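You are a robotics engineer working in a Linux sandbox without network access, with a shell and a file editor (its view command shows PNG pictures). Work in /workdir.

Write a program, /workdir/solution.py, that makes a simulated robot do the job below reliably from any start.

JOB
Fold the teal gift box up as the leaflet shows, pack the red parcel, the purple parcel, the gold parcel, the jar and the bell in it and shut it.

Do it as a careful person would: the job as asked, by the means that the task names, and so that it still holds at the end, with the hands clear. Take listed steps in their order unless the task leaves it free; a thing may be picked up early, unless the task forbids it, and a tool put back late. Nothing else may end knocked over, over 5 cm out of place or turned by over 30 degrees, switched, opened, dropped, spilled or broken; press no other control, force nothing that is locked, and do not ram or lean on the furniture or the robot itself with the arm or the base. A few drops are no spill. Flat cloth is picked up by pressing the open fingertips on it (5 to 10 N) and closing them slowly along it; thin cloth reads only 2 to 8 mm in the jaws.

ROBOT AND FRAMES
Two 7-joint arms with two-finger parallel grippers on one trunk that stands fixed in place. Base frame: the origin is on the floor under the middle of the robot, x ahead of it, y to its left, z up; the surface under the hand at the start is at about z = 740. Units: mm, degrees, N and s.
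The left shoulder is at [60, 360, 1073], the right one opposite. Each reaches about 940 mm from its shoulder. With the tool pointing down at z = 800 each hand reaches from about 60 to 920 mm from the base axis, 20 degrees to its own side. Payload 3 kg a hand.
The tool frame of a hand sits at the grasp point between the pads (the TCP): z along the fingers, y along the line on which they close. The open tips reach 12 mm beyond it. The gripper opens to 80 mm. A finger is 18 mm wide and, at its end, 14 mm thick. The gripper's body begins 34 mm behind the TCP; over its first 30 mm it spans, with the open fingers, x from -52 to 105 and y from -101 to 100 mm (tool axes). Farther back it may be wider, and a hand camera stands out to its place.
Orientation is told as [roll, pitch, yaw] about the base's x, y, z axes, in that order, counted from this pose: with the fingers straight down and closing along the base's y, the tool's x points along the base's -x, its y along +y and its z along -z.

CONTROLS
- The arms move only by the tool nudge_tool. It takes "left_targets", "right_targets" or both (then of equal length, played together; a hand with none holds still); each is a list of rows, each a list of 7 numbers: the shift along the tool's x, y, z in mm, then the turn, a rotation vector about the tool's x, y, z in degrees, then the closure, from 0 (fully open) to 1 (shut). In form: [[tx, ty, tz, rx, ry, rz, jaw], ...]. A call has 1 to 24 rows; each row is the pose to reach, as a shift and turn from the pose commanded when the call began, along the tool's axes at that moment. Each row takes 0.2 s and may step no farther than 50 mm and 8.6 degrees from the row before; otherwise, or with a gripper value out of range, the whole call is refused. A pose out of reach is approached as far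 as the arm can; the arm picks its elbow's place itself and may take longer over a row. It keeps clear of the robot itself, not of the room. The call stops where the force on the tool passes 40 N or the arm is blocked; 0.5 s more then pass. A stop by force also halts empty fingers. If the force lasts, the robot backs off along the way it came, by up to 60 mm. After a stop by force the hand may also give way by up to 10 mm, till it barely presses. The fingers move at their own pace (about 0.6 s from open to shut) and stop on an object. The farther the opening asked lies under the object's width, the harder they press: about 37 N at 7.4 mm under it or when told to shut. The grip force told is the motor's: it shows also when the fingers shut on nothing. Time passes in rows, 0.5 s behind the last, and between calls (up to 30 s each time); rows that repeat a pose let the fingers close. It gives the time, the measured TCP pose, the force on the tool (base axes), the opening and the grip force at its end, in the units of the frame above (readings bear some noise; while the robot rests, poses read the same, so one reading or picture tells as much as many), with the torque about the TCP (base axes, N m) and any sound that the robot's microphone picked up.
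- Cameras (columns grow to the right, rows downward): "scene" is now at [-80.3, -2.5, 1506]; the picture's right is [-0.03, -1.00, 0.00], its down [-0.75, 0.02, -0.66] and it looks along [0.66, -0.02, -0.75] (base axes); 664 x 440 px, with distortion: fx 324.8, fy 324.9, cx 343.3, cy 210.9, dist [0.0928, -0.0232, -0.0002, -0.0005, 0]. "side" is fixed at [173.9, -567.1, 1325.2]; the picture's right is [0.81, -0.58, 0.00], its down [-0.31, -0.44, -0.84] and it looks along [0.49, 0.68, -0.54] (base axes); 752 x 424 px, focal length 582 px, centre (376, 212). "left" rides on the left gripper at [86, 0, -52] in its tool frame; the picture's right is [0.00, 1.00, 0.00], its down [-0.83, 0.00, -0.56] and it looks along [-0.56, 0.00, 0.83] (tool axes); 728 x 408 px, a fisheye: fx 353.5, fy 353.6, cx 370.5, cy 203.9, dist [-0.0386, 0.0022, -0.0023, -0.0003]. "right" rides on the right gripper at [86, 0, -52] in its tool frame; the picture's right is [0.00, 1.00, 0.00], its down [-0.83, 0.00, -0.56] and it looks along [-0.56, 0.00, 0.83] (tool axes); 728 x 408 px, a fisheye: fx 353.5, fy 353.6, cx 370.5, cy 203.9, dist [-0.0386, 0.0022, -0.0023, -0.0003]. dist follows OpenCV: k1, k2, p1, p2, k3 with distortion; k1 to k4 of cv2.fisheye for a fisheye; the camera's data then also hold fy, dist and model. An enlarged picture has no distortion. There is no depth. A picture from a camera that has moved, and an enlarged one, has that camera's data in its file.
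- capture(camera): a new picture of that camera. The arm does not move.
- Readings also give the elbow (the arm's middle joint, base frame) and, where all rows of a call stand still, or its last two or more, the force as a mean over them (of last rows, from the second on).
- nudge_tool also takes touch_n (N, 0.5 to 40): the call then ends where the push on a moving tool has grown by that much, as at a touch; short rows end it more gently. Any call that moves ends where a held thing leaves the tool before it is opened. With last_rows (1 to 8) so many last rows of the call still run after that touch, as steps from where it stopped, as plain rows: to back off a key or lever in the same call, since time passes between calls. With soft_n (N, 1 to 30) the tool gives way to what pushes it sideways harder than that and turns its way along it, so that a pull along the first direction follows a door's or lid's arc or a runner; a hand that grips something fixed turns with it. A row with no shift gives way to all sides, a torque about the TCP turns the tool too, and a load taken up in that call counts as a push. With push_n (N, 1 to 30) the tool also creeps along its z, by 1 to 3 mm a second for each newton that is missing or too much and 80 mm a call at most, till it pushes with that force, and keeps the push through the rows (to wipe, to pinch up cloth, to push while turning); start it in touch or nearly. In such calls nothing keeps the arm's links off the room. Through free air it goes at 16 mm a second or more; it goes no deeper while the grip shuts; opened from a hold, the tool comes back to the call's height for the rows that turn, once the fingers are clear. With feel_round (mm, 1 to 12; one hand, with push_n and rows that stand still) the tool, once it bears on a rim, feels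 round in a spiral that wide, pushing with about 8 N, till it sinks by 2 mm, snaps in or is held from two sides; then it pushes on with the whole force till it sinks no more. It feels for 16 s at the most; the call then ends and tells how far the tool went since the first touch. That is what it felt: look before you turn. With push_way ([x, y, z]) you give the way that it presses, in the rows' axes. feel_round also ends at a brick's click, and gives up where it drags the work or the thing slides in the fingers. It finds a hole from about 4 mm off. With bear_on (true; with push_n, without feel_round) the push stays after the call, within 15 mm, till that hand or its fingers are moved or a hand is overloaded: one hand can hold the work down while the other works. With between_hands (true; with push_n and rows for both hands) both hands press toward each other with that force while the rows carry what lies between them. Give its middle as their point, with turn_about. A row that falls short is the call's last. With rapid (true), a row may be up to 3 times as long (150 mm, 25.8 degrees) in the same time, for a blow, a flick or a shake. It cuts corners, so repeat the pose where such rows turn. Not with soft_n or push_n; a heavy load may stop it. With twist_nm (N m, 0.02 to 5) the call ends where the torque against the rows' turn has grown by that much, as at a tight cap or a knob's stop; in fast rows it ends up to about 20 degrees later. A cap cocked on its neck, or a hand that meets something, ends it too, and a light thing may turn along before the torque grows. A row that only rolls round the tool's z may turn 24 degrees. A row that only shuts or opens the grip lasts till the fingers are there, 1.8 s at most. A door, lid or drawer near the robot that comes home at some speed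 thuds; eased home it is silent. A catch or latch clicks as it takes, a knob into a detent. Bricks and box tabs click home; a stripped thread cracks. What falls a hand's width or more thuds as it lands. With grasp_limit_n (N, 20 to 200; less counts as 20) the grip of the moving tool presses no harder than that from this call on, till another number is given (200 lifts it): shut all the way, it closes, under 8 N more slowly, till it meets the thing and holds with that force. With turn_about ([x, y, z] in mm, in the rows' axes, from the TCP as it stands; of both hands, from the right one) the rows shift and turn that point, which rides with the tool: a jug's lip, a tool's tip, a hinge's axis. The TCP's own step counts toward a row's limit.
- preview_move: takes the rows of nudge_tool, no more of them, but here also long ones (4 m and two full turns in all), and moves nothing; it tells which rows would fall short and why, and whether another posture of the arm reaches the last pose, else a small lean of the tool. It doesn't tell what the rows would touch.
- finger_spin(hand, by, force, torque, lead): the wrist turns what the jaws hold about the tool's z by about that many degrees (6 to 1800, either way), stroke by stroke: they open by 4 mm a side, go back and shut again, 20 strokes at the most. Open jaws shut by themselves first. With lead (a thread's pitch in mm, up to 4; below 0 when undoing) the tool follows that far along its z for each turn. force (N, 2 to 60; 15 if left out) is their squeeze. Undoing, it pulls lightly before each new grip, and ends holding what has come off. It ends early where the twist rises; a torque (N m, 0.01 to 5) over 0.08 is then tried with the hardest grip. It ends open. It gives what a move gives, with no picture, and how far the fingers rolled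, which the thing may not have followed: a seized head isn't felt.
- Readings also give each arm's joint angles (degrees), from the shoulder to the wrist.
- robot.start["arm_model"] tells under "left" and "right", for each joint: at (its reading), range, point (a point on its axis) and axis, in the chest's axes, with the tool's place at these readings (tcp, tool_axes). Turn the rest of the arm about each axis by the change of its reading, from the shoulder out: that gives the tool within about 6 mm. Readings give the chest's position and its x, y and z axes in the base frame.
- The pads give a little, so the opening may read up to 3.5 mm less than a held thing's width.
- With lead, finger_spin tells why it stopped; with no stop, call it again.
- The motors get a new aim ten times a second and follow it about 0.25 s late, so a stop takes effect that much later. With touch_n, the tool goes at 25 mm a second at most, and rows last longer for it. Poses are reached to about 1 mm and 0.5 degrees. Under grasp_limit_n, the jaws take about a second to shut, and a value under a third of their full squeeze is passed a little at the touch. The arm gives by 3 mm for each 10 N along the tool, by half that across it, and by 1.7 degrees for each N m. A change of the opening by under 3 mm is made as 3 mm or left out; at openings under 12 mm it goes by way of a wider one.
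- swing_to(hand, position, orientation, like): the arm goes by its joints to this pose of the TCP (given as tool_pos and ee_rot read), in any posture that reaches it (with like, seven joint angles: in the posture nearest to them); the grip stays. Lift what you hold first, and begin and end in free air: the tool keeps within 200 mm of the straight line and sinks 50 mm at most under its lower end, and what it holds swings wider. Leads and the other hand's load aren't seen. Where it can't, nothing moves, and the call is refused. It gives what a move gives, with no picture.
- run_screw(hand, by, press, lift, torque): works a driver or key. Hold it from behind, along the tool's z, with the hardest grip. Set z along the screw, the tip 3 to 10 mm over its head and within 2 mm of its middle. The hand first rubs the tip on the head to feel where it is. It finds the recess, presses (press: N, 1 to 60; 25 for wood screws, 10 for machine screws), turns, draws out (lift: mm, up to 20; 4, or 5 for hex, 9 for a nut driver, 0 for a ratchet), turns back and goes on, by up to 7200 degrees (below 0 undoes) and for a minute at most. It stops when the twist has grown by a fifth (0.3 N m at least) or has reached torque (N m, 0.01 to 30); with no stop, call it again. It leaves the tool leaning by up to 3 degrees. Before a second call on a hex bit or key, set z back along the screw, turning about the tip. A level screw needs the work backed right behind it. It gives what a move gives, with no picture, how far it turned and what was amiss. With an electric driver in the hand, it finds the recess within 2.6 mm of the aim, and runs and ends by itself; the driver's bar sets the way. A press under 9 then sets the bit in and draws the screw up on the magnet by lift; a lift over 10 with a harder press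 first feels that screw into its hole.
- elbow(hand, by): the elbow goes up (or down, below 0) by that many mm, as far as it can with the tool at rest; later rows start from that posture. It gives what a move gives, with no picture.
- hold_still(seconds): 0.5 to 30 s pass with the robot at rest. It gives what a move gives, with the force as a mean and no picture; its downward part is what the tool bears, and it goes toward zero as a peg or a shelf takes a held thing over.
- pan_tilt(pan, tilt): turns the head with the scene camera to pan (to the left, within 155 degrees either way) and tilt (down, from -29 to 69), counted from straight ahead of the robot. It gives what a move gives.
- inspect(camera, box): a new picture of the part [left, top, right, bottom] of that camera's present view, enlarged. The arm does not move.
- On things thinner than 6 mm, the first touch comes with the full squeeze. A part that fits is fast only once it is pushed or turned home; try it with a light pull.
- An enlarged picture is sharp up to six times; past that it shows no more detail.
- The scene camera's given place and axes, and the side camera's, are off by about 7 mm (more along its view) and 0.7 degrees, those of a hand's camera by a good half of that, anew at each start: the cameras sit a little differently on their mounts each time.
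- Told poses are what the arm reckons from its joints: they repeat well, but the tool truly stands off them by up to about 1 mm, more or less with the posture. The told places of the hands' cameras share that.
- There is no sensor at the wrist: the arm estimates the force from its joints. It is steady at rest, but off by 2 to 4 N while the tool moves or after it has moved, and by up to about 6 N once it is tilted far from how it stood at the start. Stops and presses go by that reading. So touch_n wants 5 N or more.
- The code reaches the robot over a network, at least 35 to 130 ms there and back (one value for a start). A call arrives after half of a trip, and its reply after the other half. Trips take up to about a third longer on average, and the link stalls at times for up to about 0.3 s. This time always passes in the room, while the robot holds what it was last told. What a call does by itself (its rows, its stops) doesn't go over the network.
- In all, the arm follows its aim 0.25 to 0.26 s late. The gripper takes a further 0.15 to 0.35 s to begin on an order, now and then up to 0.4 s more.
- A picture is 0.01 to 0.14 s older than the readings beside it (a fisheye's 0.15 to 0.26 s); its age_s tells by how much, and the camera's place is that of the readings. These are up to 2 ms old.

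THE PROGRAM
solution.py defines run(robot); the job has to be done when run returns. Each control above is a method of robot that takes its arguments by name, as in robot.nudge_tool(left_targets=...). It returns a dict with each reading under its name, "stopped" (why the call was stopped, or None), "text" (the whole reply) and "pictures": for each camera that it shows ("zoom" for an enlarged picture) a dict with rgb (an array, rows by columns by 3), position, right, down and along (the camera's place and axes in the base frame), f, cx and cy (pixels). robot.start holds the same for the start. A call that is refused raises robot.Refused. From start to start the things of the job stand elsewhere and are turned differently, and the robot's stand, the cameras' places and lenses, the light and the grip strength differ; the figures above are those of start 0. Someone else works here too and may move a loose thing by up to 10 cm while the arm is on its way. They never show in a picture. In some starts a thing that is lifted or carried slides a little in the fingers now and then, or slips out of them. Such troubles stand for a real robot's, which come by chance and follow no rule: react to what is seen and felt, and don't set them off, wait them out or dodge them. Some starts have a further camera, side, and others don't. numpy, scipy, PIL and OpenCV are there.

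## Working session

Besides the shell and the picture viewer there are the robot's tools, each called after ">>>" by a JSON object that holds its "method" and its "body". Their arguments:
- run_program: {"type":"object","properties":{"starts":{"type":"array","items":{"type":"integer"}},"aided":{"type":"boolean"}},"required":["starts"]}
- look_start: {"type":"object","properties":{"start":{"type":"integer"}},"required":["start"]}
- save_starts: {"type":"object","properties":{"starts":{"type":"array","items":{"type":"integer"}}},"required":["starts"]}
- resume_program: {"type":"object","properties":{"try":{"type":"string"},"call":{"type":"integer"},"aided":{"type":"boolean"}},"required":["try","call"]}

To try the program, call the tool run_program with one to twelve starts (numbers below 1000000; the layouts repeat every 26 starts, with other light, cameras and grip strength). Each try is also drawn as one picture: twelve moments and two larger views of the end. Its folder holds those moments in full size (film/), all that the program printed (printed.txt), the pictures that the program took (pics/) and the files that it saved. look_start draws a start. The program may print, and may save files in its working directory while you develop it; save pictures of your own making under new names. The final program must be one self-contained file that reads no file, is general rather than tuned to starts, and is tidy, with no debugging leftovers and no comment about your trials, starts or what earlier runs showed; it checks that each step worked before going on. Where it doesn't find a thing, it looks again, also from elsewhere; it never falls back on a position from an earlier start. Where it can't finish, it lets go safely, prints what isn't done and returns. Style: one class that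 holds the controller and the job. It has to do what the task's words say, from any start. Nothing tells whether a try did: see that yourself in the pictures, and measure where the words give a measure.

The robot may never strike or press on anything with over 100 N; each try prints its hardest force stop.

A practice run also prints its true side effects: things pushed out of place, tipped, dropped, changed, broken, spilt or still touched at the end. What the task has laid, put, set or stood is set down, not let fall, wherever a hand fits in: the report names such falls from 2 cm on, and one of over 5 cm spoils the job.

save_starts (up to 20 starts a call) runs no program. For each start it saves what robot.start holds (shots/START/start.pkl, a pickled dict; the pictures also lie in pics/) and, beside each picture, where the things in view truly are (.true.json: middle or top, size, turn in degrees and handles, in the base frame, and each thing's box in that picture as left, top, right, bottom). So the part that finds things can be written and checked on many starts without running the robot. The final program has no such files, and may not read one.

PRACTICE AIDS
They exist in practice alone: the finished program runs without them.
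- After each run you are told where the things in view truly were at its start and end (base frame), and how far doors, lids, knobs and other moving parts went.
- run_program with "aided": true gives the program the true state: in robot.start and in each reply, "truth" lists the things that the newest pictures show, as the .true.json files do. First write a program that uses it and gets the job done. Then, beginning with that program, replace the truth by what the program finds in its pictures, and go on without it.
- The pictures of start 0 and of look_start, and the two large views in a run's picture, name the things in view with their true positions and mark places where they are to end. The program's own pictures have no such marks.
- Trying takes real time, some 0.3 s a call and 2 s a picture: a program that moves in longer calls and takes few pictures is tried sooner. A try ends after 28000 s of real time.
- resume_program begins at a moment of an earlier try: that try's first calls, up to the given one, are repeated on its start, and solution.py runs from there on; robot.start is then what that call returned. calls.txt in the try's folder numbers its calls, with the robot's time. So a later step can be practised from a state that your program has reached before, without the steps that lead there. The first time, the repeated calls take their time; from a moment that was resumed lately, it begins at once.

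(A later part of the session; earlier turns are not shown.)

```bash
cd /workdir; ./q
```

```text
16:36:33
== 041_start16
 touch [-171. 0.8] [-111.8 3.6] -2.7 F[-3.7 13.5] w50.2 g0.0 t4.8 [ 29 -7 -13 -8] box[494, 215, 741] y-5.0 t0
 close [-164.7 1.8] [-111.4 3.8] -2.1 F[-0.8 1.1] w44.4 g0.1 t6.5 [ 29 -7 -13 -6] box[496, 215, 742] y-5.0 t0
 sq [-164.2 0.6] [-111.1 3.3] -3.0 F[-4.8 23.2] w44.1 g6.6 t8.5 [ 30 -8 -13 -8] box[496, 215, 741] y-5.0 t0
 sq [-163.9 0.5] [-111.4 3.4] -3.1 F[-4.1 23.1] w43.6 g12.9 t14.3 [ 30 -8 -12 -8] box[496, 215, 741] y-5.0 t0
 top [-154.1 28.6] [-110.7 3.9] 29.7 F[-5.7 23. ] w40.9 g7.1 t19.5 [-4 22 -1 42] LS=38.3 box[497, 215, 741] y-5.0 t0
 back [-177.3 3.3] [-111.2 5.6] -2.0 F[ 0.9 -0.8] w57.1 g0.1 t22.3 [ 29 -9 -20 -7] LS=14.9 box[500, 215, 742] y-4.0 t0
 est [499.1 214.6 740. ]
 close [-163.8 1.8] [-107.7 3.7] -1.9 F[-0.6 -0.2] w47.1 g0.0 t24.1 [ 26 -7 -20 -5] box[500, 215, 741] y-4.0 t0
 sq [-163.2 0.2] [-107.6 3.2] -3.1 F[-6.8 24.7] w46.6 g5.6 t26.0 [ 29 -10 -20 -7] LS=13.2 box[501, 215, 741] y-4.0 t0
 sq [-162.7 0.3] [-107.3 3.3] -3.1 F[-5.6 22.7] w46.5 g13.6 t31.8 [ 30 -10 -19 -7] box[501, 215, 741] y-4.0 t0
 ph9 [-161.2 9.8] [-107.1 2.4] 7.7 F[-7.7 19.6] w45.6 g10.8 t33.3 [ 1 16 -16 11] LS=26.2 box[501, 214, 741] y-4.0 t0
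 ph20 [-157. 19.8] [-106.9 2.8] 18.7 F[-8.9 24.8] w43.9 g6.8 t34.9 [-6 24 -7 27] LS=40.5 box[501, 214, 741] y-4.0 t0
 sq [-156.5 19.6] [-108.5 3.2] 18.9 F[-8.4 25.2] w41.7 g10.2 t40.7 [-6 24 -7 28] box[502, 214, 741] y-4.0 t0
 top [-150.2 28.4] [-108.2 3.9] 30.3 F[-11.3 29.1] w39.6 g5.6 t42.1 [-8 25 -4 44] LS=55.1 box[502, 214, 741] y-4.0 t0
 back [-173.7 3.9] [-108.1 6.3] -2.1 F[-0.3 2.1] w56.7 g0.3 t45.0 [ 28 -10 -28 -5] LS=19.7 box[510, 214, 741] y-4.0 t0
 est [504.3 214.1 740. ]
 close [-154. 3.7] [-108.2 5.5] -2.2 F[-3.6 4.4] w36.8 g4.9 t46.8 [ 25 -8 -29 -4] LS=21.7 box[513, 213, 741] y-4.0 t0
 shut [-134.1 9.7] [-98.5 10.2] -0.7 F[-6.3 14.1] w26.6 g21.6 t48.0 [ 14 1 -28 1] LS=30.6 box[530, 211, 741] y-4.0 t0
== 041_start20
 touch [-171.1 1. ] [-111.5 3.8] -2.7 F[-2.2 15. ] w50.7 g0.0 t4.6 [ 6 6 -14 15] box[716, 222, 741] y-1.0 t0
 close [-165. 2.6] [-112.3 4.1] -1.7 F[-1.2 2. ] w43.7 g0.0 t5.8 [ 6 7 -13 17] box[717, 222, 741] y-1.0 t0
 sq [-163.6 1.5] [-111.3 4. ] -2.8 F[-7.3 19.4] w43.3 g9.1 t7.8 [ 6 6 -14 15] box[718, 222, 741] y-1.0 t0
 sq [-163.1 1.5] [-111.2 3.9] -2.7 F[-7.1 19.2] w42.9 g19.3 t13.6 [ 6 6 -14 15] box[718, 222, 741] y-1.0 t0
 top [-152.3 29. ] [-110. 4.9] 29.7 F[-2.9 17.3] w39.6 g8.3 t18.9 [ 0 14 -4 65] LS=38.0 box[720, 222, 741] y-1.0 t0
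 back [-178.2 3.2] [-111.8 5.6] -2.1 F[0.9 1.6] w57.4 g0.1 t21.7 [ 5 7 -14 16] LS=14.5 box[722, 222, 741] y-1.0 t0
 est [721.9 221.9 740. ]
 close [-163.7 2.2] [-107.3 4.1] -2.0 F[-1.9 1.3] w47.4 g0.1 t23.4 [ 5 7 -14 17] box[724, 222, 741] y-1.0 t0
 sq [-161.9 1.2] [-107.5 3.8] -2.7 F[-7.7 19.4] w45.5 g5.9 t25.5 [ 5 7 -15 16] box[724, 222, 741] y-1.0 t0
 sq [-161.5 1.4] [-108.5 3.9] -2.7 F[-6.8 18.2] w44.0 g13.2 t26.9 [ 5 7 -15 16] box[724, 222, 741] y0.0 t0
 ph9 [-157.6 10.2] [-106.9 3. ] 8.0 F[-6.7 16.9] w42.2 g6.1 t28.4 [ 0 12 -10 33] LS=26.4 box[727, 222, 741] y0.0 t0
 sq [-157.6 10.3] [-108.3 3.4] 8.0 F[-6. 16.6] w40.7 g11.3 t29.8 [ 0 12 -10 33] box[727, 222, 741] y0.0 t0
 ph20 [-152.9 19.8] [-107.3 4.2] 18.9 F[-8.5 17.3] w39.2 g7.1 t31.2 [ 0 14 -6 50] LS=40.0 box[728, 221, 741] y0.0 t0
 sq [-152.1 19.8] [-107.6 4.6] 18.9 F[-9.5 18.4] w38.1 g12.6 t35.3 [ 0 14 -6 50] box[729, 221, 741] y-1.0 t0
 top [-146.4 27.8] [-107.2 4.9] 30.3 F[-8. 22.1] w36.3 g6.9 t36.7 [ 0 14 -4 67] LS=53.4 box[729, 221, 741] y-1.0 t0
 back [-174.4 4.5] [-108.1 7.1] -2.3 F[-0.9 3.4] w57.4 g0.1 t39.6 [ 6 6 -14 17] LS=15.4 box[736, 222, 741] y0.0 t0
 est [728.4 221.8 740. ]
 close [-153.4 4.8] [-109.3 6.4] -2.1 F[-2.7 4.5] w35.1 g0.1 t40.9 [ 5 7 -14 19] box[740, 224, 741] y1.0 t0
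 stopped: stopped in row 3 (left hand): the force on the tool passed its limit at 40 N (the readings are from after the stop)
#17 ABORT: l [-121.6 -0.5 25.1] F[-0.2 -1.3 0.9] w24.1 j[8, -12, 22, -67] | r [-114.1 -500.6 281.1] F[-0.2 -0.8 -0.4] w79.9 j[3, 0, 54, 8] || LS=25.1 box[757, 220, 741] y0.0 t0
```

```bash
cd /workdir; ls
```

```text
__pycache__
arm.py
can.py
fold.py
lib.py
m
p
pics
prim.py
q
runs
shots
solution.py
start0
tools
view
```

```bash
cd /workdir; cat lib.py prim.py; cat can.py; cat solution.py; cat p q m
```

```text
import numpy as np, cv2, json, pickle, time
from scipy.spatial.transform import Rotation as Rot
np.set_printoptions(precision=1,suppress=True,linewidth=200)
R0=np.diag([-1.,1,-1])
def rot(rpy): return Rot.from_euler('xyz',rpy,degrees=True).as_matrix()@R0
def rpy_of(R): return Rot.from_matrix(R@R0).as_euler('xyz',degrees=True)
def Rx(a): return Rot.from_euler('x',a,degrees=True).as_matrix()
def Ry(a): return Rot.from_euler('y',a,degrees=True).as_matrix()
def Rz(a): return Rot.from_euler('z',a,degrees=True).as_matrix()
def V(*a): return np.array(a,float)
def split(R,h):
    up=-R[:,2]; ax=np.cross([0,0,1.],up); n=np.linalg.norm(ax); tilt=ax/max(n,1e-9)*np.degrees(np.arctan2(n,up[2]))
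    M=Rot.from_rotvec(-tilt,degrees=True).as_matrix()@R@R0; mid=-60 if h=='left' else 70
    return V(tilt[0],tilt[1],(np.degrees(np.arctan2(M[1,0],M[0,0]))-mid+180)%360-180+mid)
def join(a): return Rot.from_rotvec([a[0],a[1],0],degrees=True).as_matrix()@Rz(a[2])@R0
class Bot:
    def __init__(s,robot):
        s.robot=robot; s.last=robot.start; s.cmd={}; s.jaw={}; s.truth={}; s.n=0
        s.note(robot.start)
        for h in ('left','right'):
            s.sync(h); s.jaw[h]=float(np.clip(1-s.last[h+'_gripper_width']/80,0,1))
    def note(s,r):
        if 'left_tool_pos' in r: s.last=r
        for t in r.get('truth') or []: s.truth[t['name'].replace('teal gift box ','')]=t
        return r
    def call(s,name,**k):
        s.n+=1
        r=s.note(getattr(s.robot,name)(**k))
        if __import__('os').environ.get('ROBOT_DEV_LOG'):
            with open('trace.pkl','ab') as f: pickle.dump((name,k,{a:b for a,b in r.items() if a not in('pictures','truth')}),f)
        return r
    def pos(s,h): return np.array(s.last[h+'_tool_pos'],float)
    def R(s,h): return rot(s.last[h+'_ee_rot'])
    def F(s,h): return np.array(s.last[h+'_wrist_force'],float)
    def sync(s,h): s.cmd[h]=(s.pos(h),s.R(h))
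    def swing(s,h,p,R,**k):
        r=s.call('swing_to',hand=h,position=list(map(float,p)),orientation=list(map(float,rpy_of(R))),**k)
        s.cmd[h]=(np.array(p,float),R); return r
    def move(s,left=None,right=None,step=40,turn=8,**k):
        ways={h:w for h,w in (('left',left),('right',right)) if w is not None}
        n=len(next(iter(ways.values())))
        cur={h:(*s.cmd[h],s.jaw[h]) for h in ways}; rows={h:[] for h in ways}
        for i in range(n):
            tgt={}; m=1; dec={}
            for h,w in ways.items():
                p,R,j=(list(w[i])+[None]*3)[:3]; c=cur[h]
                t=tgt[h]=(c[0] if p is None else np.array(p,float),c[1] if R is None else R,c[2] if j is None else j)
                dec[h]=a,b=split(c[1],h),split(t[1],h)
                m=max(m,int(np.ceil(np.linalg.norm(t[0]-c[0])/step-1e-6)),int(np.ceil(np.linalg.norm(a-b)/turn*1.02-1e-6)))
            for h,t in tgt.items():
                c=cur[h]; a,b=dec[h]
                for q in range(1,m+1):
                    f=q/m; rows[h].append((c[0]+f*(t[0]-c[0]),join(a+f*(b-a)),t[2]))
                cur[h]=t
        N=len(next(iter(rows.values())))
        i=0
        while i<N:
            e=min(N,i+24)
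            for h in ways:
                while np.degrees(Rot.from_matrix(s.cmd[h][1].T@rows[h][e-1][1]).magnitude())>170: e-=1
            args={}
            for h in ways:
                p0,Rr=s.cmd[h]
                args[h+'_targets']=[[*map(float,Rr.T@(p-p0)),*map(float,Rot.from_matrix(Rr.T@R).as_rotvec(degrees=True)),float(j)] for p,R,j in rows[h][i:e]]
            r=s.call('nudge_tool',**args,**k)
            for h in ways:
                s.cmd[h]=rows[h][e-1][:2]; s.jaw[h]=rows[h][e-1][2]
            if r['stopped']:
                print('  stopped:',r['stopped'].split(';')[0][:150])
                for h in ways: s.sync(h)
                return r
            i=e
        return r
    def go(s,h,*w,**k): return s.move(**{h:list(w)},**k)
    def setbox(s,x,y,yaw,z=740.):
        s.o=V(x,y,z); s.B=Rz(yaw); s.yaw=yaw
    def W(s,u,v,w): return s.o+s.B@V(u,v,w)
    def loc(s,p): return s.B.T@(np.array(p)-s.o)
    def O(s,yaw=0,ru=0,rv=0): return s.B@Ry(rv)@Rx(ru)@Rz(yaw)@R0
    def show(s,tag='',hands=('left','right')):
        t=' | '.join(f"{h[0]} {s.loc(s.pos(h))} F{s.B.T@s.F(h)} w{s.last[h+'_gripper_width']} j{[int(s.last[h+'_joint angles'][i]) for i in (2,4,5,6)]}" for h in hands)
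        snd=[l for l in s.last['text'].split('\n') if 'sound' in l or 'heard' in l]
        print(f'#{s.n} {tag}: {t} || {s.angles()}',*snd)
    def angles(s,r=None):
        T=(r or s.last).get('truth') or []
        b=[t for t in T if t['name']=='teal gift box']
        ab=lambda n:''.join(w[0].upper() for w in n.replace('teal gift box ','').split())
        old=s.__dict__.setdefault('shown',{}); ch=[t for t in T if 'now' in t and 'gift' in t['name'] and abs(t['now']-old.get(t['name'],0))>0.7]
        for t in ch: old[t['name']]=t['now']
        return ' '.join(f"{ab(t['name'])}={t['now']}" for t in ch)+' '+' '.join(f"box{t['centre']} y{t['yaw']} t{t['tilt']}" for t in b)
    def zoom(s,cam,p,size,pic=None):
        pic=pic or s.pics[cam]
        c=project(pic,np.array([p]))[0]; d=np.linalg.norm(np.array(p)-pic['position']); h=size/d*pic['f']/2
        H,W=pic['rgb'].shape[:2]
        box=[int(max(0,c[0]-h*W/H)),int(max(0,c[1]-h)),int(min(W,c[0]+h*W/H)),int(min(H,c[1]+h))]
        return s.call('inspect',camera=cam,box=box)
def project(pic,P):
    A=np.array([pic['right'],pic['down'],pic['along']]); c=(np.asarray(P,float)-pic['position'])@A.T
    x,y=c[...,0]/c[...,2],c[...,1]/c[...,2]; m=pic.get('model')
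    if m=='fisheye':
        r=np.hypot(c[...,0],c[...,1])+1e-9; th=np.arctan2(r,c[...,2]); k=pic['dist']; t2=th*th
        d=th*(1+t2*(k[0]+t2*(k[1]+t2*(k[2]+t2*k[3])))); x,y=d*c[...,0]/r,d*c[...,1]/r
    elif m=='radial':
        k1,k2,p1,p2,k3=pic['dist']; r2=x*x+y*y; g=1+r2*(k1+r2*(k2+r2*k3))
        x,y=x*g+2*p1*x*y+p2*(r2+2*x*x),y*g+p1*(r2+2*y*y)+2*p2*x*y
    return np.stack([pic['f']*x+pic['cx'],pic.get('fy',pic['f'])*y+pic['cy']],-1)
def loadpic(path):
    p=json.load(open(path.replace('.png','.json')))
    for k in ('position','right','down','along'): p[k]=np.array(p[k])
    p['rgb']=cv2.imread(path)[:,:,::-1].copy(); return p
def print(*a,**k):
    if not __import__("os").environ.get("ROBOT_DEV_LOG"): return __import__("builtins").print(*a,**k)
    import builtins
    with open('log.txt','a') as f: builtins.print(*a,file=f)
from lib import *
sin=lambda a:np.sin(np.radians(a)); cos=lambda a:np.cos(np.radians(a))
J=lambda w:float(np.clip(1-w/80,0,1))
UP=V(0,0,1)
def turn(ax,a): return Rot.from_rotvec(np.array(ax,float)*np.radians(a)).as_matrix()
class Job(Bot):
    def locate(s):
        t=s.truth['teal gift box']; s.setbox(*t['centre'][:2],t['yaw'])
    def ang(s,n): return s.truth[n]['now']
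    def g(s,h): return s.last[h+'_grip_force']
    def T(s,psi,lean=0,roll=0): return Rz(psi)@Ry(lean)@Rx(roll)@R0
    def at(s,p,R,w=None,off=(0,0,0)):
        return (s.W(*(V(*p)-R@V(*off))),s.B@R,None if w is None else J(w))
    def tip(s,h,off): return s.loc(s.pos(h)+s.R(h)@V(*off))
    def rock(s,h,H,e,psi,L,a0,phi1,D=9,P=25):
        H=V(*H); e=V(*e); ax=np.cross(UP,e); R1=s.T(psi); sy=np.sign(R1[:,1]@e)
        def inner(D,z,w,phi,wc): return s.at(H-e*D+UP*z,turn(ax,-phi)@R1,wc,(0,-sy*(w/2+9),12))
        wd=lambda:s.last[h+'_gripper_width']
        def show(t): print('  ',t,s.tip(h,(0,sy*wd()/2,12)),s.tip(h,(0,-sy*(wd()/2+9),12)),f"{np.degrees(np.arcsin(sy*s.R(h)[2,1])):.1f} F{s.B.T@s.F(h)} w{wd()} g{s.g(h)}",s.angles())
        r0=L*cos(a0)+1.5*sin(a0); w=r0+3+D-9; t0=-2 if a0<4 else 0
        s.go(h,inner(D,60,w,t0,w)); s.go(h,inner(D,14,w,t0,w),step=20); s.go(h,inner(D,-2,w,t0,w),step=3); show('touch')
        zt=s.tip(h,(0,-sy*(w/2+9),12))[2]; k=np.clip(s.F(h)[2]/(zt+2),1.5,3); zi=zt-P/k
        s.go(h,inner(D,zi,w,t0,w),step=3); show(f'press k{k:.1f}')
        wc=w; phi=t0; ww=w
        while True:
            for i in range(3):
                if s.g(h)>(9 if phi==t0 else 7.5): break
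                wc-=3.2; s.go(h,(None,None,J(wc))); show('sq')
                if phi>t0 and s.g(h)<4: phi1=0; break
            if phi>=phi1: break
            phi=min(phi1,phi+6); s.go(h,inner(D,zi,wd()+2,phi,wc),turn=2); show(f'ph{phi}')
        s.go(h,(None,None,J(wd()+4))); show('open')
        w=wd(); s.go(h,inner(D,8,w,phi,w),inner(D+5,10,w,phi,w+14),inner(D+5,60,w,0,w+14),step=6); show('rel')
from fold import *
SH={'left':V(60,360,0),'right':V(60,-360,0)}
HAND={1:'right',-1:'left'}
up=lambda p,dz:(p[0]+UP*dz,*p[1:])
class Abort(Exception): pass
class Can(Job2):
    def park(s,h,z=200):
        sg=1 if h=='right' else -1
        return s.at((sg*300,20,z),s.T(90+sg*90),60)
    def move(s,soft=False,**k):
        r=super().move(**k)
        if not soft and (r['stopped'] or 'short by' in r['text']): s.show('ABORT'); raise Abort()
        return r
    def M(s,h): return s.B.T@np.array(s.last[h+'_moment'])*1000
    def carry(s,path,A=79):
        h='left'; R=s.T(-90)
        pose=lambda z,w:s.at((-121.5-2*(w>31),45,z),R,w,(0,0,12))
        s.go(h,pose(100,36),pose(24,36),pose(24,30),pose(24,0)); s.show('pinch',[h])
        cur=V(*s.o[:2],s.yaw); way=[up(pose(24,0),3)]
        for q in path:
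            n=int(max(abs(q[2]-cur[2])/6,np.hypot(*(q-cur)[:2])/20))+1
            for x in np.linspace(cur,q,n+1)[1:]: s.setbox(*x); way.append(up(pose(24,0),3))
            cur=q
        s.go(h,*way,pose(24,0),pose(24,0)); s.show('carried',[h])
        s.go(h,pose(24,30)); s.go(h,pose(90,30)); s.show('up',[h])
    def side(s,h,sg,a0,v,top=156,lean=-12):
        def push(a,out=0):
            a=max(a,a0); c=min(6,2.2/sin(min(a,90)))+max(0,a-135)/10-out; w=50 if a<60 else 30 if a<85 else 20
            if a<90: r,z=L*cos(a)+1.5*sin(a),max(3.5,1.5+L*sin(a)-1.5*cos(a)-6-a/25)
            else: r,z=(L-9)*cos(a)+1.5*sin(a),1.5+(L-9)*sin(a)-1.5*cos(a)
            if a>90: z-=c*sin(a-90); c*=cos(a-90)
            R=turn((0,sg,0),2)@s.T(-90*np.sign(v),lean*min(1,max(0,a-a0)/50))
            return s.at((sg*(121.5+r-c),v,z),R,w,(0,w/2*np.sign(R[0,1]*sg),12))
        s.go(h,*[up(push(0,13),dz) for dz in (90,25,8,2,0)],push(0,7),push(0,3),*[push(a) for a in (a0,a0+4,a0+9,a0+15,38,46)]); s.show('45',[h])
        s.go(h,*[push(a) for a in np.linspace(55,136,9)]); s.show('136',[h])
        s.go(h,*[push(a) for a in np.linspace(141,top,4)]); s.show('top',[h])
        s.call('hold_still',seconds=2); s.show('held',[h])
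        s.go(h,push(140),push(120),push(102),push(92,3),push(90,14),up(push(90,14),70)); s.show('rel',[h])
    def press(s,h,u,v,psi,lean=-10,w=50,depth=7,roll=0):
        pose=lambda z:s.at((u,v,z),turn((0,1,0),roll)@s.T(psi,lean),w,(8,0,12))
        s.go(h,pose(100),pose(25),pose(9),pose(5),pose(3),pose(3-depth/2),pose(3-depth)); s.show('hold',[h])
    def rock(s,h,sg,psi,D=9,P=24,top=28):
        H=V(sg*121.5,0,0); e=V(sg,0,0); ax=np.cross(UP,e); R1=s.T(psi); sy=np.sign(R1[:,1]@e)
        def inner(z,w,phi,wc): return s.at(H-e*D+UP*z,turn(ax,-phi)@R1,wc,(0,-sy*(w/2+9),12))
        def show(t): print('  ',t,s.tip(h,(0,sy*s.wd(h)/2,12)),s.tip(h,(0,-sy*(s.wd(h)/2+9),12)),f"{np.degrees(np.arcsin(sy*s.R(h)[2,1])):.1f} F{s.B.T@s.F(h)} w{s.wd(h)} g{s.g(h)}",s.angles())
        w=L+3+D-9
        s.go(h,*[inner(z,w,-2,w) for z in (70,30,12,7,5,3.5,2,0,-2)]); show('touch')
        zt=s.tip(h,(0,-sy*(w/2+9),12))[2]; k=np.clip(s.F(h)[2]/(zt+2),1.8,3); zi=zt-P/k
        wc=w-3.2
        s.go(h,inner(zi,w,-2,w),inner(zi,w,-2,wc),step=3); show(f'press k{k:.1f}')
        for i in range(4):
            if s.g(h)>11: break
            wc-=3.2; s.go(h,(None,None,J(wc))); show('sq')
        w=s.wd(h)+2
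        s.go(h,*[inner(zi,w,phi,wc) for phi in (2,6,10,14,18)]); show('18')
        if s.g(h)<9: wc-=3.2; w-=1.5
        s.go(h,*[inner(zi,w,phi,wc) for phi in (18,20,23,26,top,top,top,top,top)]); show('rocked'); ok=s.g(h)>3
        s.go(h,inner(zi,w,20,wc),inner(zi,w,13,wc),inner(3,w,11,w+6),inner(6,w,11,w+6),inner(12,w,11,w+6),inner(70,w,3,w+6)); show('rel')
        return ok
    def sides(s,a0,top=141,w=60,lean=-4):
        def push(sg,a,out=0):
            a=max(a,a0[sg]); c=min(6,1.9/sin(min(a,90)))-out
            if a<90: r,z=L*cos(a)+1.5*sin(a),max(3.5,1.5+L*sin(a)-1.5*cos(a)-7-a/45)
            else: r,z=(L-9)*cos(a)+1.5*sin(a),1.5+(L-9)*sin(a)-1.5*cos(a)
            if a>90: z-=c*sin(a-90)/2; c*=cos(a-90)
            return s.at((sg*(121.5+r-c),0,z),s.T(90+90*sg,lean),w,(-8.5,0,12))
        both=lambda f:s.move(left=f(-1),right=f(1)); m=min(a0.values())
        both(lambda sg:[up(push(sg,0,13),dz) for dz in (110,25,8,2,0)]); s.show('down')
        both(lambda sg:[push(sg,0,7),push(sg,0,3),*[push(sg,a) for a in (m,m+4,m+9,m+15,38,46)]]); s.show('45')
        both(lambda sg:[push(sg,a) for a in np.linspace(55,top,10)]); s.show('top')
        s.call('hold_still',seconds=4); s.show('held')
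        both(lambda sg:[push(sg,120),push(sg,100),push(sg,80,3),push(sg,70,8),up(push(sg,70,8),70)]); s.show('rel')
    def hold(s,sg,u=55,v=0,lean=-10,w=50,depth=7):
        h=HAND[sg]; pose=lambda z:s.at((sg*u,v,z),s.T(90+90*sg,lean),w,(8,0,12))
        s.go(h,pose(100),pose(25),pose(9),pose(5),pose(3),pose(3-depth/2),pose(3-depth)); s.show('hold',[h])
    def ear(s,sg,sv,A=87,top=160,z=24,dwell=1.5):
        h=HAND[sg]; R=s.T(90); sy=np.sign(R[0,1]*sg)
        def P(a,w,out=0,A=A):
            n=V(sg*sin(A),0,-cos(A)); e=V(0,sv,0)*cos(a)-n*sin(a); m=n*cos(a)+V(0,sv,0)*sin(a)
            c=V(sg*(121.5+(z+8)*cos(A)),sv*71,0)+e*(43 if a<90 else 34 if a<120 else 34+(a-120)/8)+m*(1.5+out)
            c+=V(sg*10*(a<90),sv*9,0); c[2]=z
            return s.at(c,R,w,(0,-sy*w/2,12))
        g=38*np.tan(np.radians(180-top))+3.2
        s.go(h,up(P(-15,50,9),70),P(-15,50,9),P(-15,56),*[P(a,56) for a in (0,12,25,40,55,70,85,100,115)]); s.show('115',[h])
        s.go(h,P(125,42,A=88),P(135,42,A=88),P(145,28,A=89),P(top-5,28,A=90),P(top,g,A=90)); s.show(f'top g{s.g(h)}',[h])
        s.call('hold_still',seconds=dwell)
        s.go(h,P(145,40,A=88),P(130,56),P(115,56),P(100,56,2),P(91,56,8),up(P(91,56,8),60)); s.show('rel',[h])
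    def lift(s,h,sv,u,v0,Ls,a,c,tilt,out=0,w=80,dz=8):
        R=turn((-sv,0,0),tilt)@s.T(180 if h=='right' else 0)
        return s.at((u,v0+sv*(Ls*cos(a)+1.5*sin(a)-c+out),1.5+Ls*sin(a)-1.5*cos(a)-dz),R,w,(0,w/2*np.sign(R[1,1]*sv),12))
    def front(s,u=42,t=22):
        h='right'; Rt=lambda t:turn((1,0,0),t)@s.T(180); R=Rt(t); sy=np.sign(R[1,1])
        ledge=lambda v,z:s.at((u,v,z),R,80,(0,-sy*40,-6))
        def B(a,out=0):
            if a<68: return ledge(-74-87*cos(a)-(1.5+out)*sin(a),1.5+87*sin(a)-(1.5+out)*cos(a))
            return s.at((u,-74-70*cos(a)-(1.5+out)*sin(a),1.5+70*sin(a)-(1.5+out)*cos(a)),R,80,(0,-sy*40,12))
        s.go(h,ledge(-186,110),ledge(-186,20),ledge(-186,-4),ledge(-174,-4),ledge(-162,-4),*[B(a) for a in (3,8,15,23,31,39,48,57,66,75,84,92,96,96)]); s.show('96',[h])
        s.go(h,B(84),B(70),B(58),B(48),B(45,8),up(B(45,8),10),ledge(-170,90),ledge(-185,125)); s.show('rel',[h])
    def roll(s,u=48,w=37):
        h='right'; Rt=lambda t:turn((1,0,0),t)@s.T(180); sy=np.sign(Rt(0)[1,1]); d=lambda a:V(0,-cos(a),sin(a))
        def A(f,c,r,t,back,out=0,wc=w):
            top=min(90,max(c/2,c-12))
            return s.at(V(u,-74,1.5)+45*d(f)+7*d(f+top)+r*d(f+c)+(1.5+out)*d(f+c-90),Rt(t),wc,(0,sy*(wc/2+back),12))
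        s.go(h,up(A(45,0,34,5,10,28),55),A(45,0,34,5,10,28),A(45,0,34,5,10,5),*[A(f,8,34,5,10) for f in (55,65,75,83,90)]); s.show('90',[h])
        for pts in (((90,22,34,5,10),(90,34,34,5,10),(90,46,35,5,10)),((90,58,36,8,10),(90,70,36,12,10)),((90,80,27,16,0),(90,90,27,16,0)),((90,100,27,16,0),(90,112,28,12,0)),((90,124,31,6,0),(90,135,36,0,0))):
            s.go(h,*[A(*p,-3) for p in pts]); s.show(f'over {pts[-1]}',[h])
            if s.F(h)[2]>25: raise Abort()
        s.look((0,-70,20),120)
        for wc,z in ((28,17),(20,14),(12,12)):
            s.go(h,s.at((u,-76+wc/2,z),Rt(0),wc,(0,0,12))); s.show(f'w{wc} g{s.g(h)}',[h])
        s.go(h,s.at((u,-70.5,12),Rt(0),0,(0,0,12))); s.show(f'shut g{s.g(h)}',[h])
        s.go(h,s.at((u,-70.5,12),Rt(0),30,(0,0,12))); s.show(f'open',[h])
    def ratchet(s,h,sg,psi,P=22):
        e=V(sg,0,0); ax=np.cross(UP,e); R1=s.T(psi); sy=np.sign(R1[:,1]@e)
        def inner(z,w,phi,wc=None): return s.at(e*(121.5-D)+UP*z,turn(ax,-phi)@R1,w if wc is None else wc,(0,-sy*(w/2+9),12))
        def show(t): print('  ',t,s.tip(h,(0,sy*s.wd(h)/2,12))[::2],s.tip(h,(0,-sy*(s.wd(h)/2+9),12))[::2],f"{np.degrees(np.arcsin(sy*s.R(h)[2,1])):.1f} F{(s.B.T@s.F(h))[::2]} w{s.wd(h)} g{s.g(h)} t{s.last['time_s']}",np.array(s.last[h+'_joint angles']).astype(int)[[0,2,4,5]],s.angles())
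        def squeeze(wc,g,n):
            for i in range(n):
                if s.g(h)>g: break
                wc-=3.2; s.go(h,(None,None,J(wc)),(None,None,J(wc))); show('sq')
            return wc
        w=51; D=10
        s.go(h,*[inner(z,w,-2) for z in (70,30,12,7,5,3.5,2,0,-2)]); show('touch')
        zt=s.tip(h,(0,-sy*(w/2+9),12))[2]; k=np.clip(s.F(h)[2]/(zt+2),1.8,3); zi=zt-P/k
        for n,(D,wc) in enumerate(((10,44),(14,47),(13,35))):
            s.go(h,inner(zt+.3,w,-2),inner(zt+.3,(w+wc)/2,-2,wc),inner(zt+.3,wc,-2)); show('close')
            if n==2 and s.g(h)<9: break
            s.go(h,inner(zi,wc,-2),inner(zi,wc,-2,wc-3.2),step=4); show('sq')
            wc=squeeze(wc-3.2,12,2)
            seen=s.tip(h,(0,sy*s.wd(h)/2,12))[0]*sg-121.5-(44.5,43.4,41)[n]
            w=s.wd(h)+1
            if n==0: s.go(h,inner(zi,w,31,wc),turn=1.5)
            else:
                for phi in (9,20):
                    s.go(h,inner(zi,s.wd(h),phi,wc),turn=3); show(f'ph{phi}'); wc=squeeze(wc,8,1)
                s.go(h,inner(zi,s.wd(h),31,wc),turn=3)
            show('top'); w=s.wd(h)
            s.go(h,*[inner(zi,w,31,wc)]*3,inner(zt,w,31,wc),inner(zt+2,w+4,31,57),inner(zt+2,57,31),inner(zt+2,57,-2)); show('back'); w=57
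            s.o=s.o+s.B@e*(seen-3); print('   est',s.o)
        s.go(h,inner(zt,20,-1,20),inner(zt+1,8,0,0),inner(zt+1,6,0,0)); show('shut')
import sys,os; sys.path.insert(0,'/workdir'); os.environ['ROBOT_DEV_LOG']='1'
from can import *
def run(robot):
    try: main(Can(robot))
    except Abort: pass
def main(s):
    s.locate()
    s.ratchet('left',-1,-90); s.locate()
#!/bin/bash
d=$(ls -d /workdir/runs/*/ | tail -1); date +%T; echo $d; cat $d/log.txt 2>/dev/null | cut -c1-${1:-260}; tail -5 $d/printed.txt | cut -c1-200
#!/bin/bash
# logs of all starts of the last run: ./q [width] [grep pattern]
n=$(ls /workdir/runs | tail -1 | cut -d_ -f1); date +%T
for d in /workdir/runs/${n}_*; do echo "== $(basename $d)"; grep -E "${2:-.}" $d/log.txt 2>/dev/null | sed 's/  */ /g; s/\.0\([],]\)/\1/g' | cut -c1-${1:-220}; tail -3 $d/printed.txt | cut -c1-200; done
#!/usr/bin/env python3
# montage of last run's pictures: ./m [run-offset|dir] pattern cols width [indices]
import sys,glob,cv2,numpy as np,os
a=sys.argv[1:]
d=sorted(glob.glob('/workdir/runs/*'))[-int(a[0])] if a[0].isdigit() else a[0]
fs=sorted(glob.glob(d+'/pics/'+a[1]+'.png'))+sorted(glob.glob(d+'/'+a[1]+'.png'))
cols=int(a[2]); w=int(a[3])
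if len(a)>4: fs=eval('np.array(fs)['+a[4]+']').tolist()
ims=[]
for f in fs:
    i=cv2.imread(f); h=int(w*0.58); s=min(w/i.shape[1],h/i.shape[0]); i=cv2.resize(i,None,fx=s,fy=s,interpolation=cv2.INTER_AREA)
    c=np.zeros((h,w,3),np.uint8); c[:i.shape[0],:i.shape[1]]=i[:h,:w]; cv2.putText(c,os.path.basename(f)[:-4],(4,14),0,.5,(0,255,255),1); ims.append(c)
while len(ims)%cols: ims.append(ims[0]*0)
cv2.imwrite('/workdir/view/m.png',np.vstack([np.hstack(ims[i:i+cols]) for i in range(0,len(ims),cols)])); print(d,len(fs))
```

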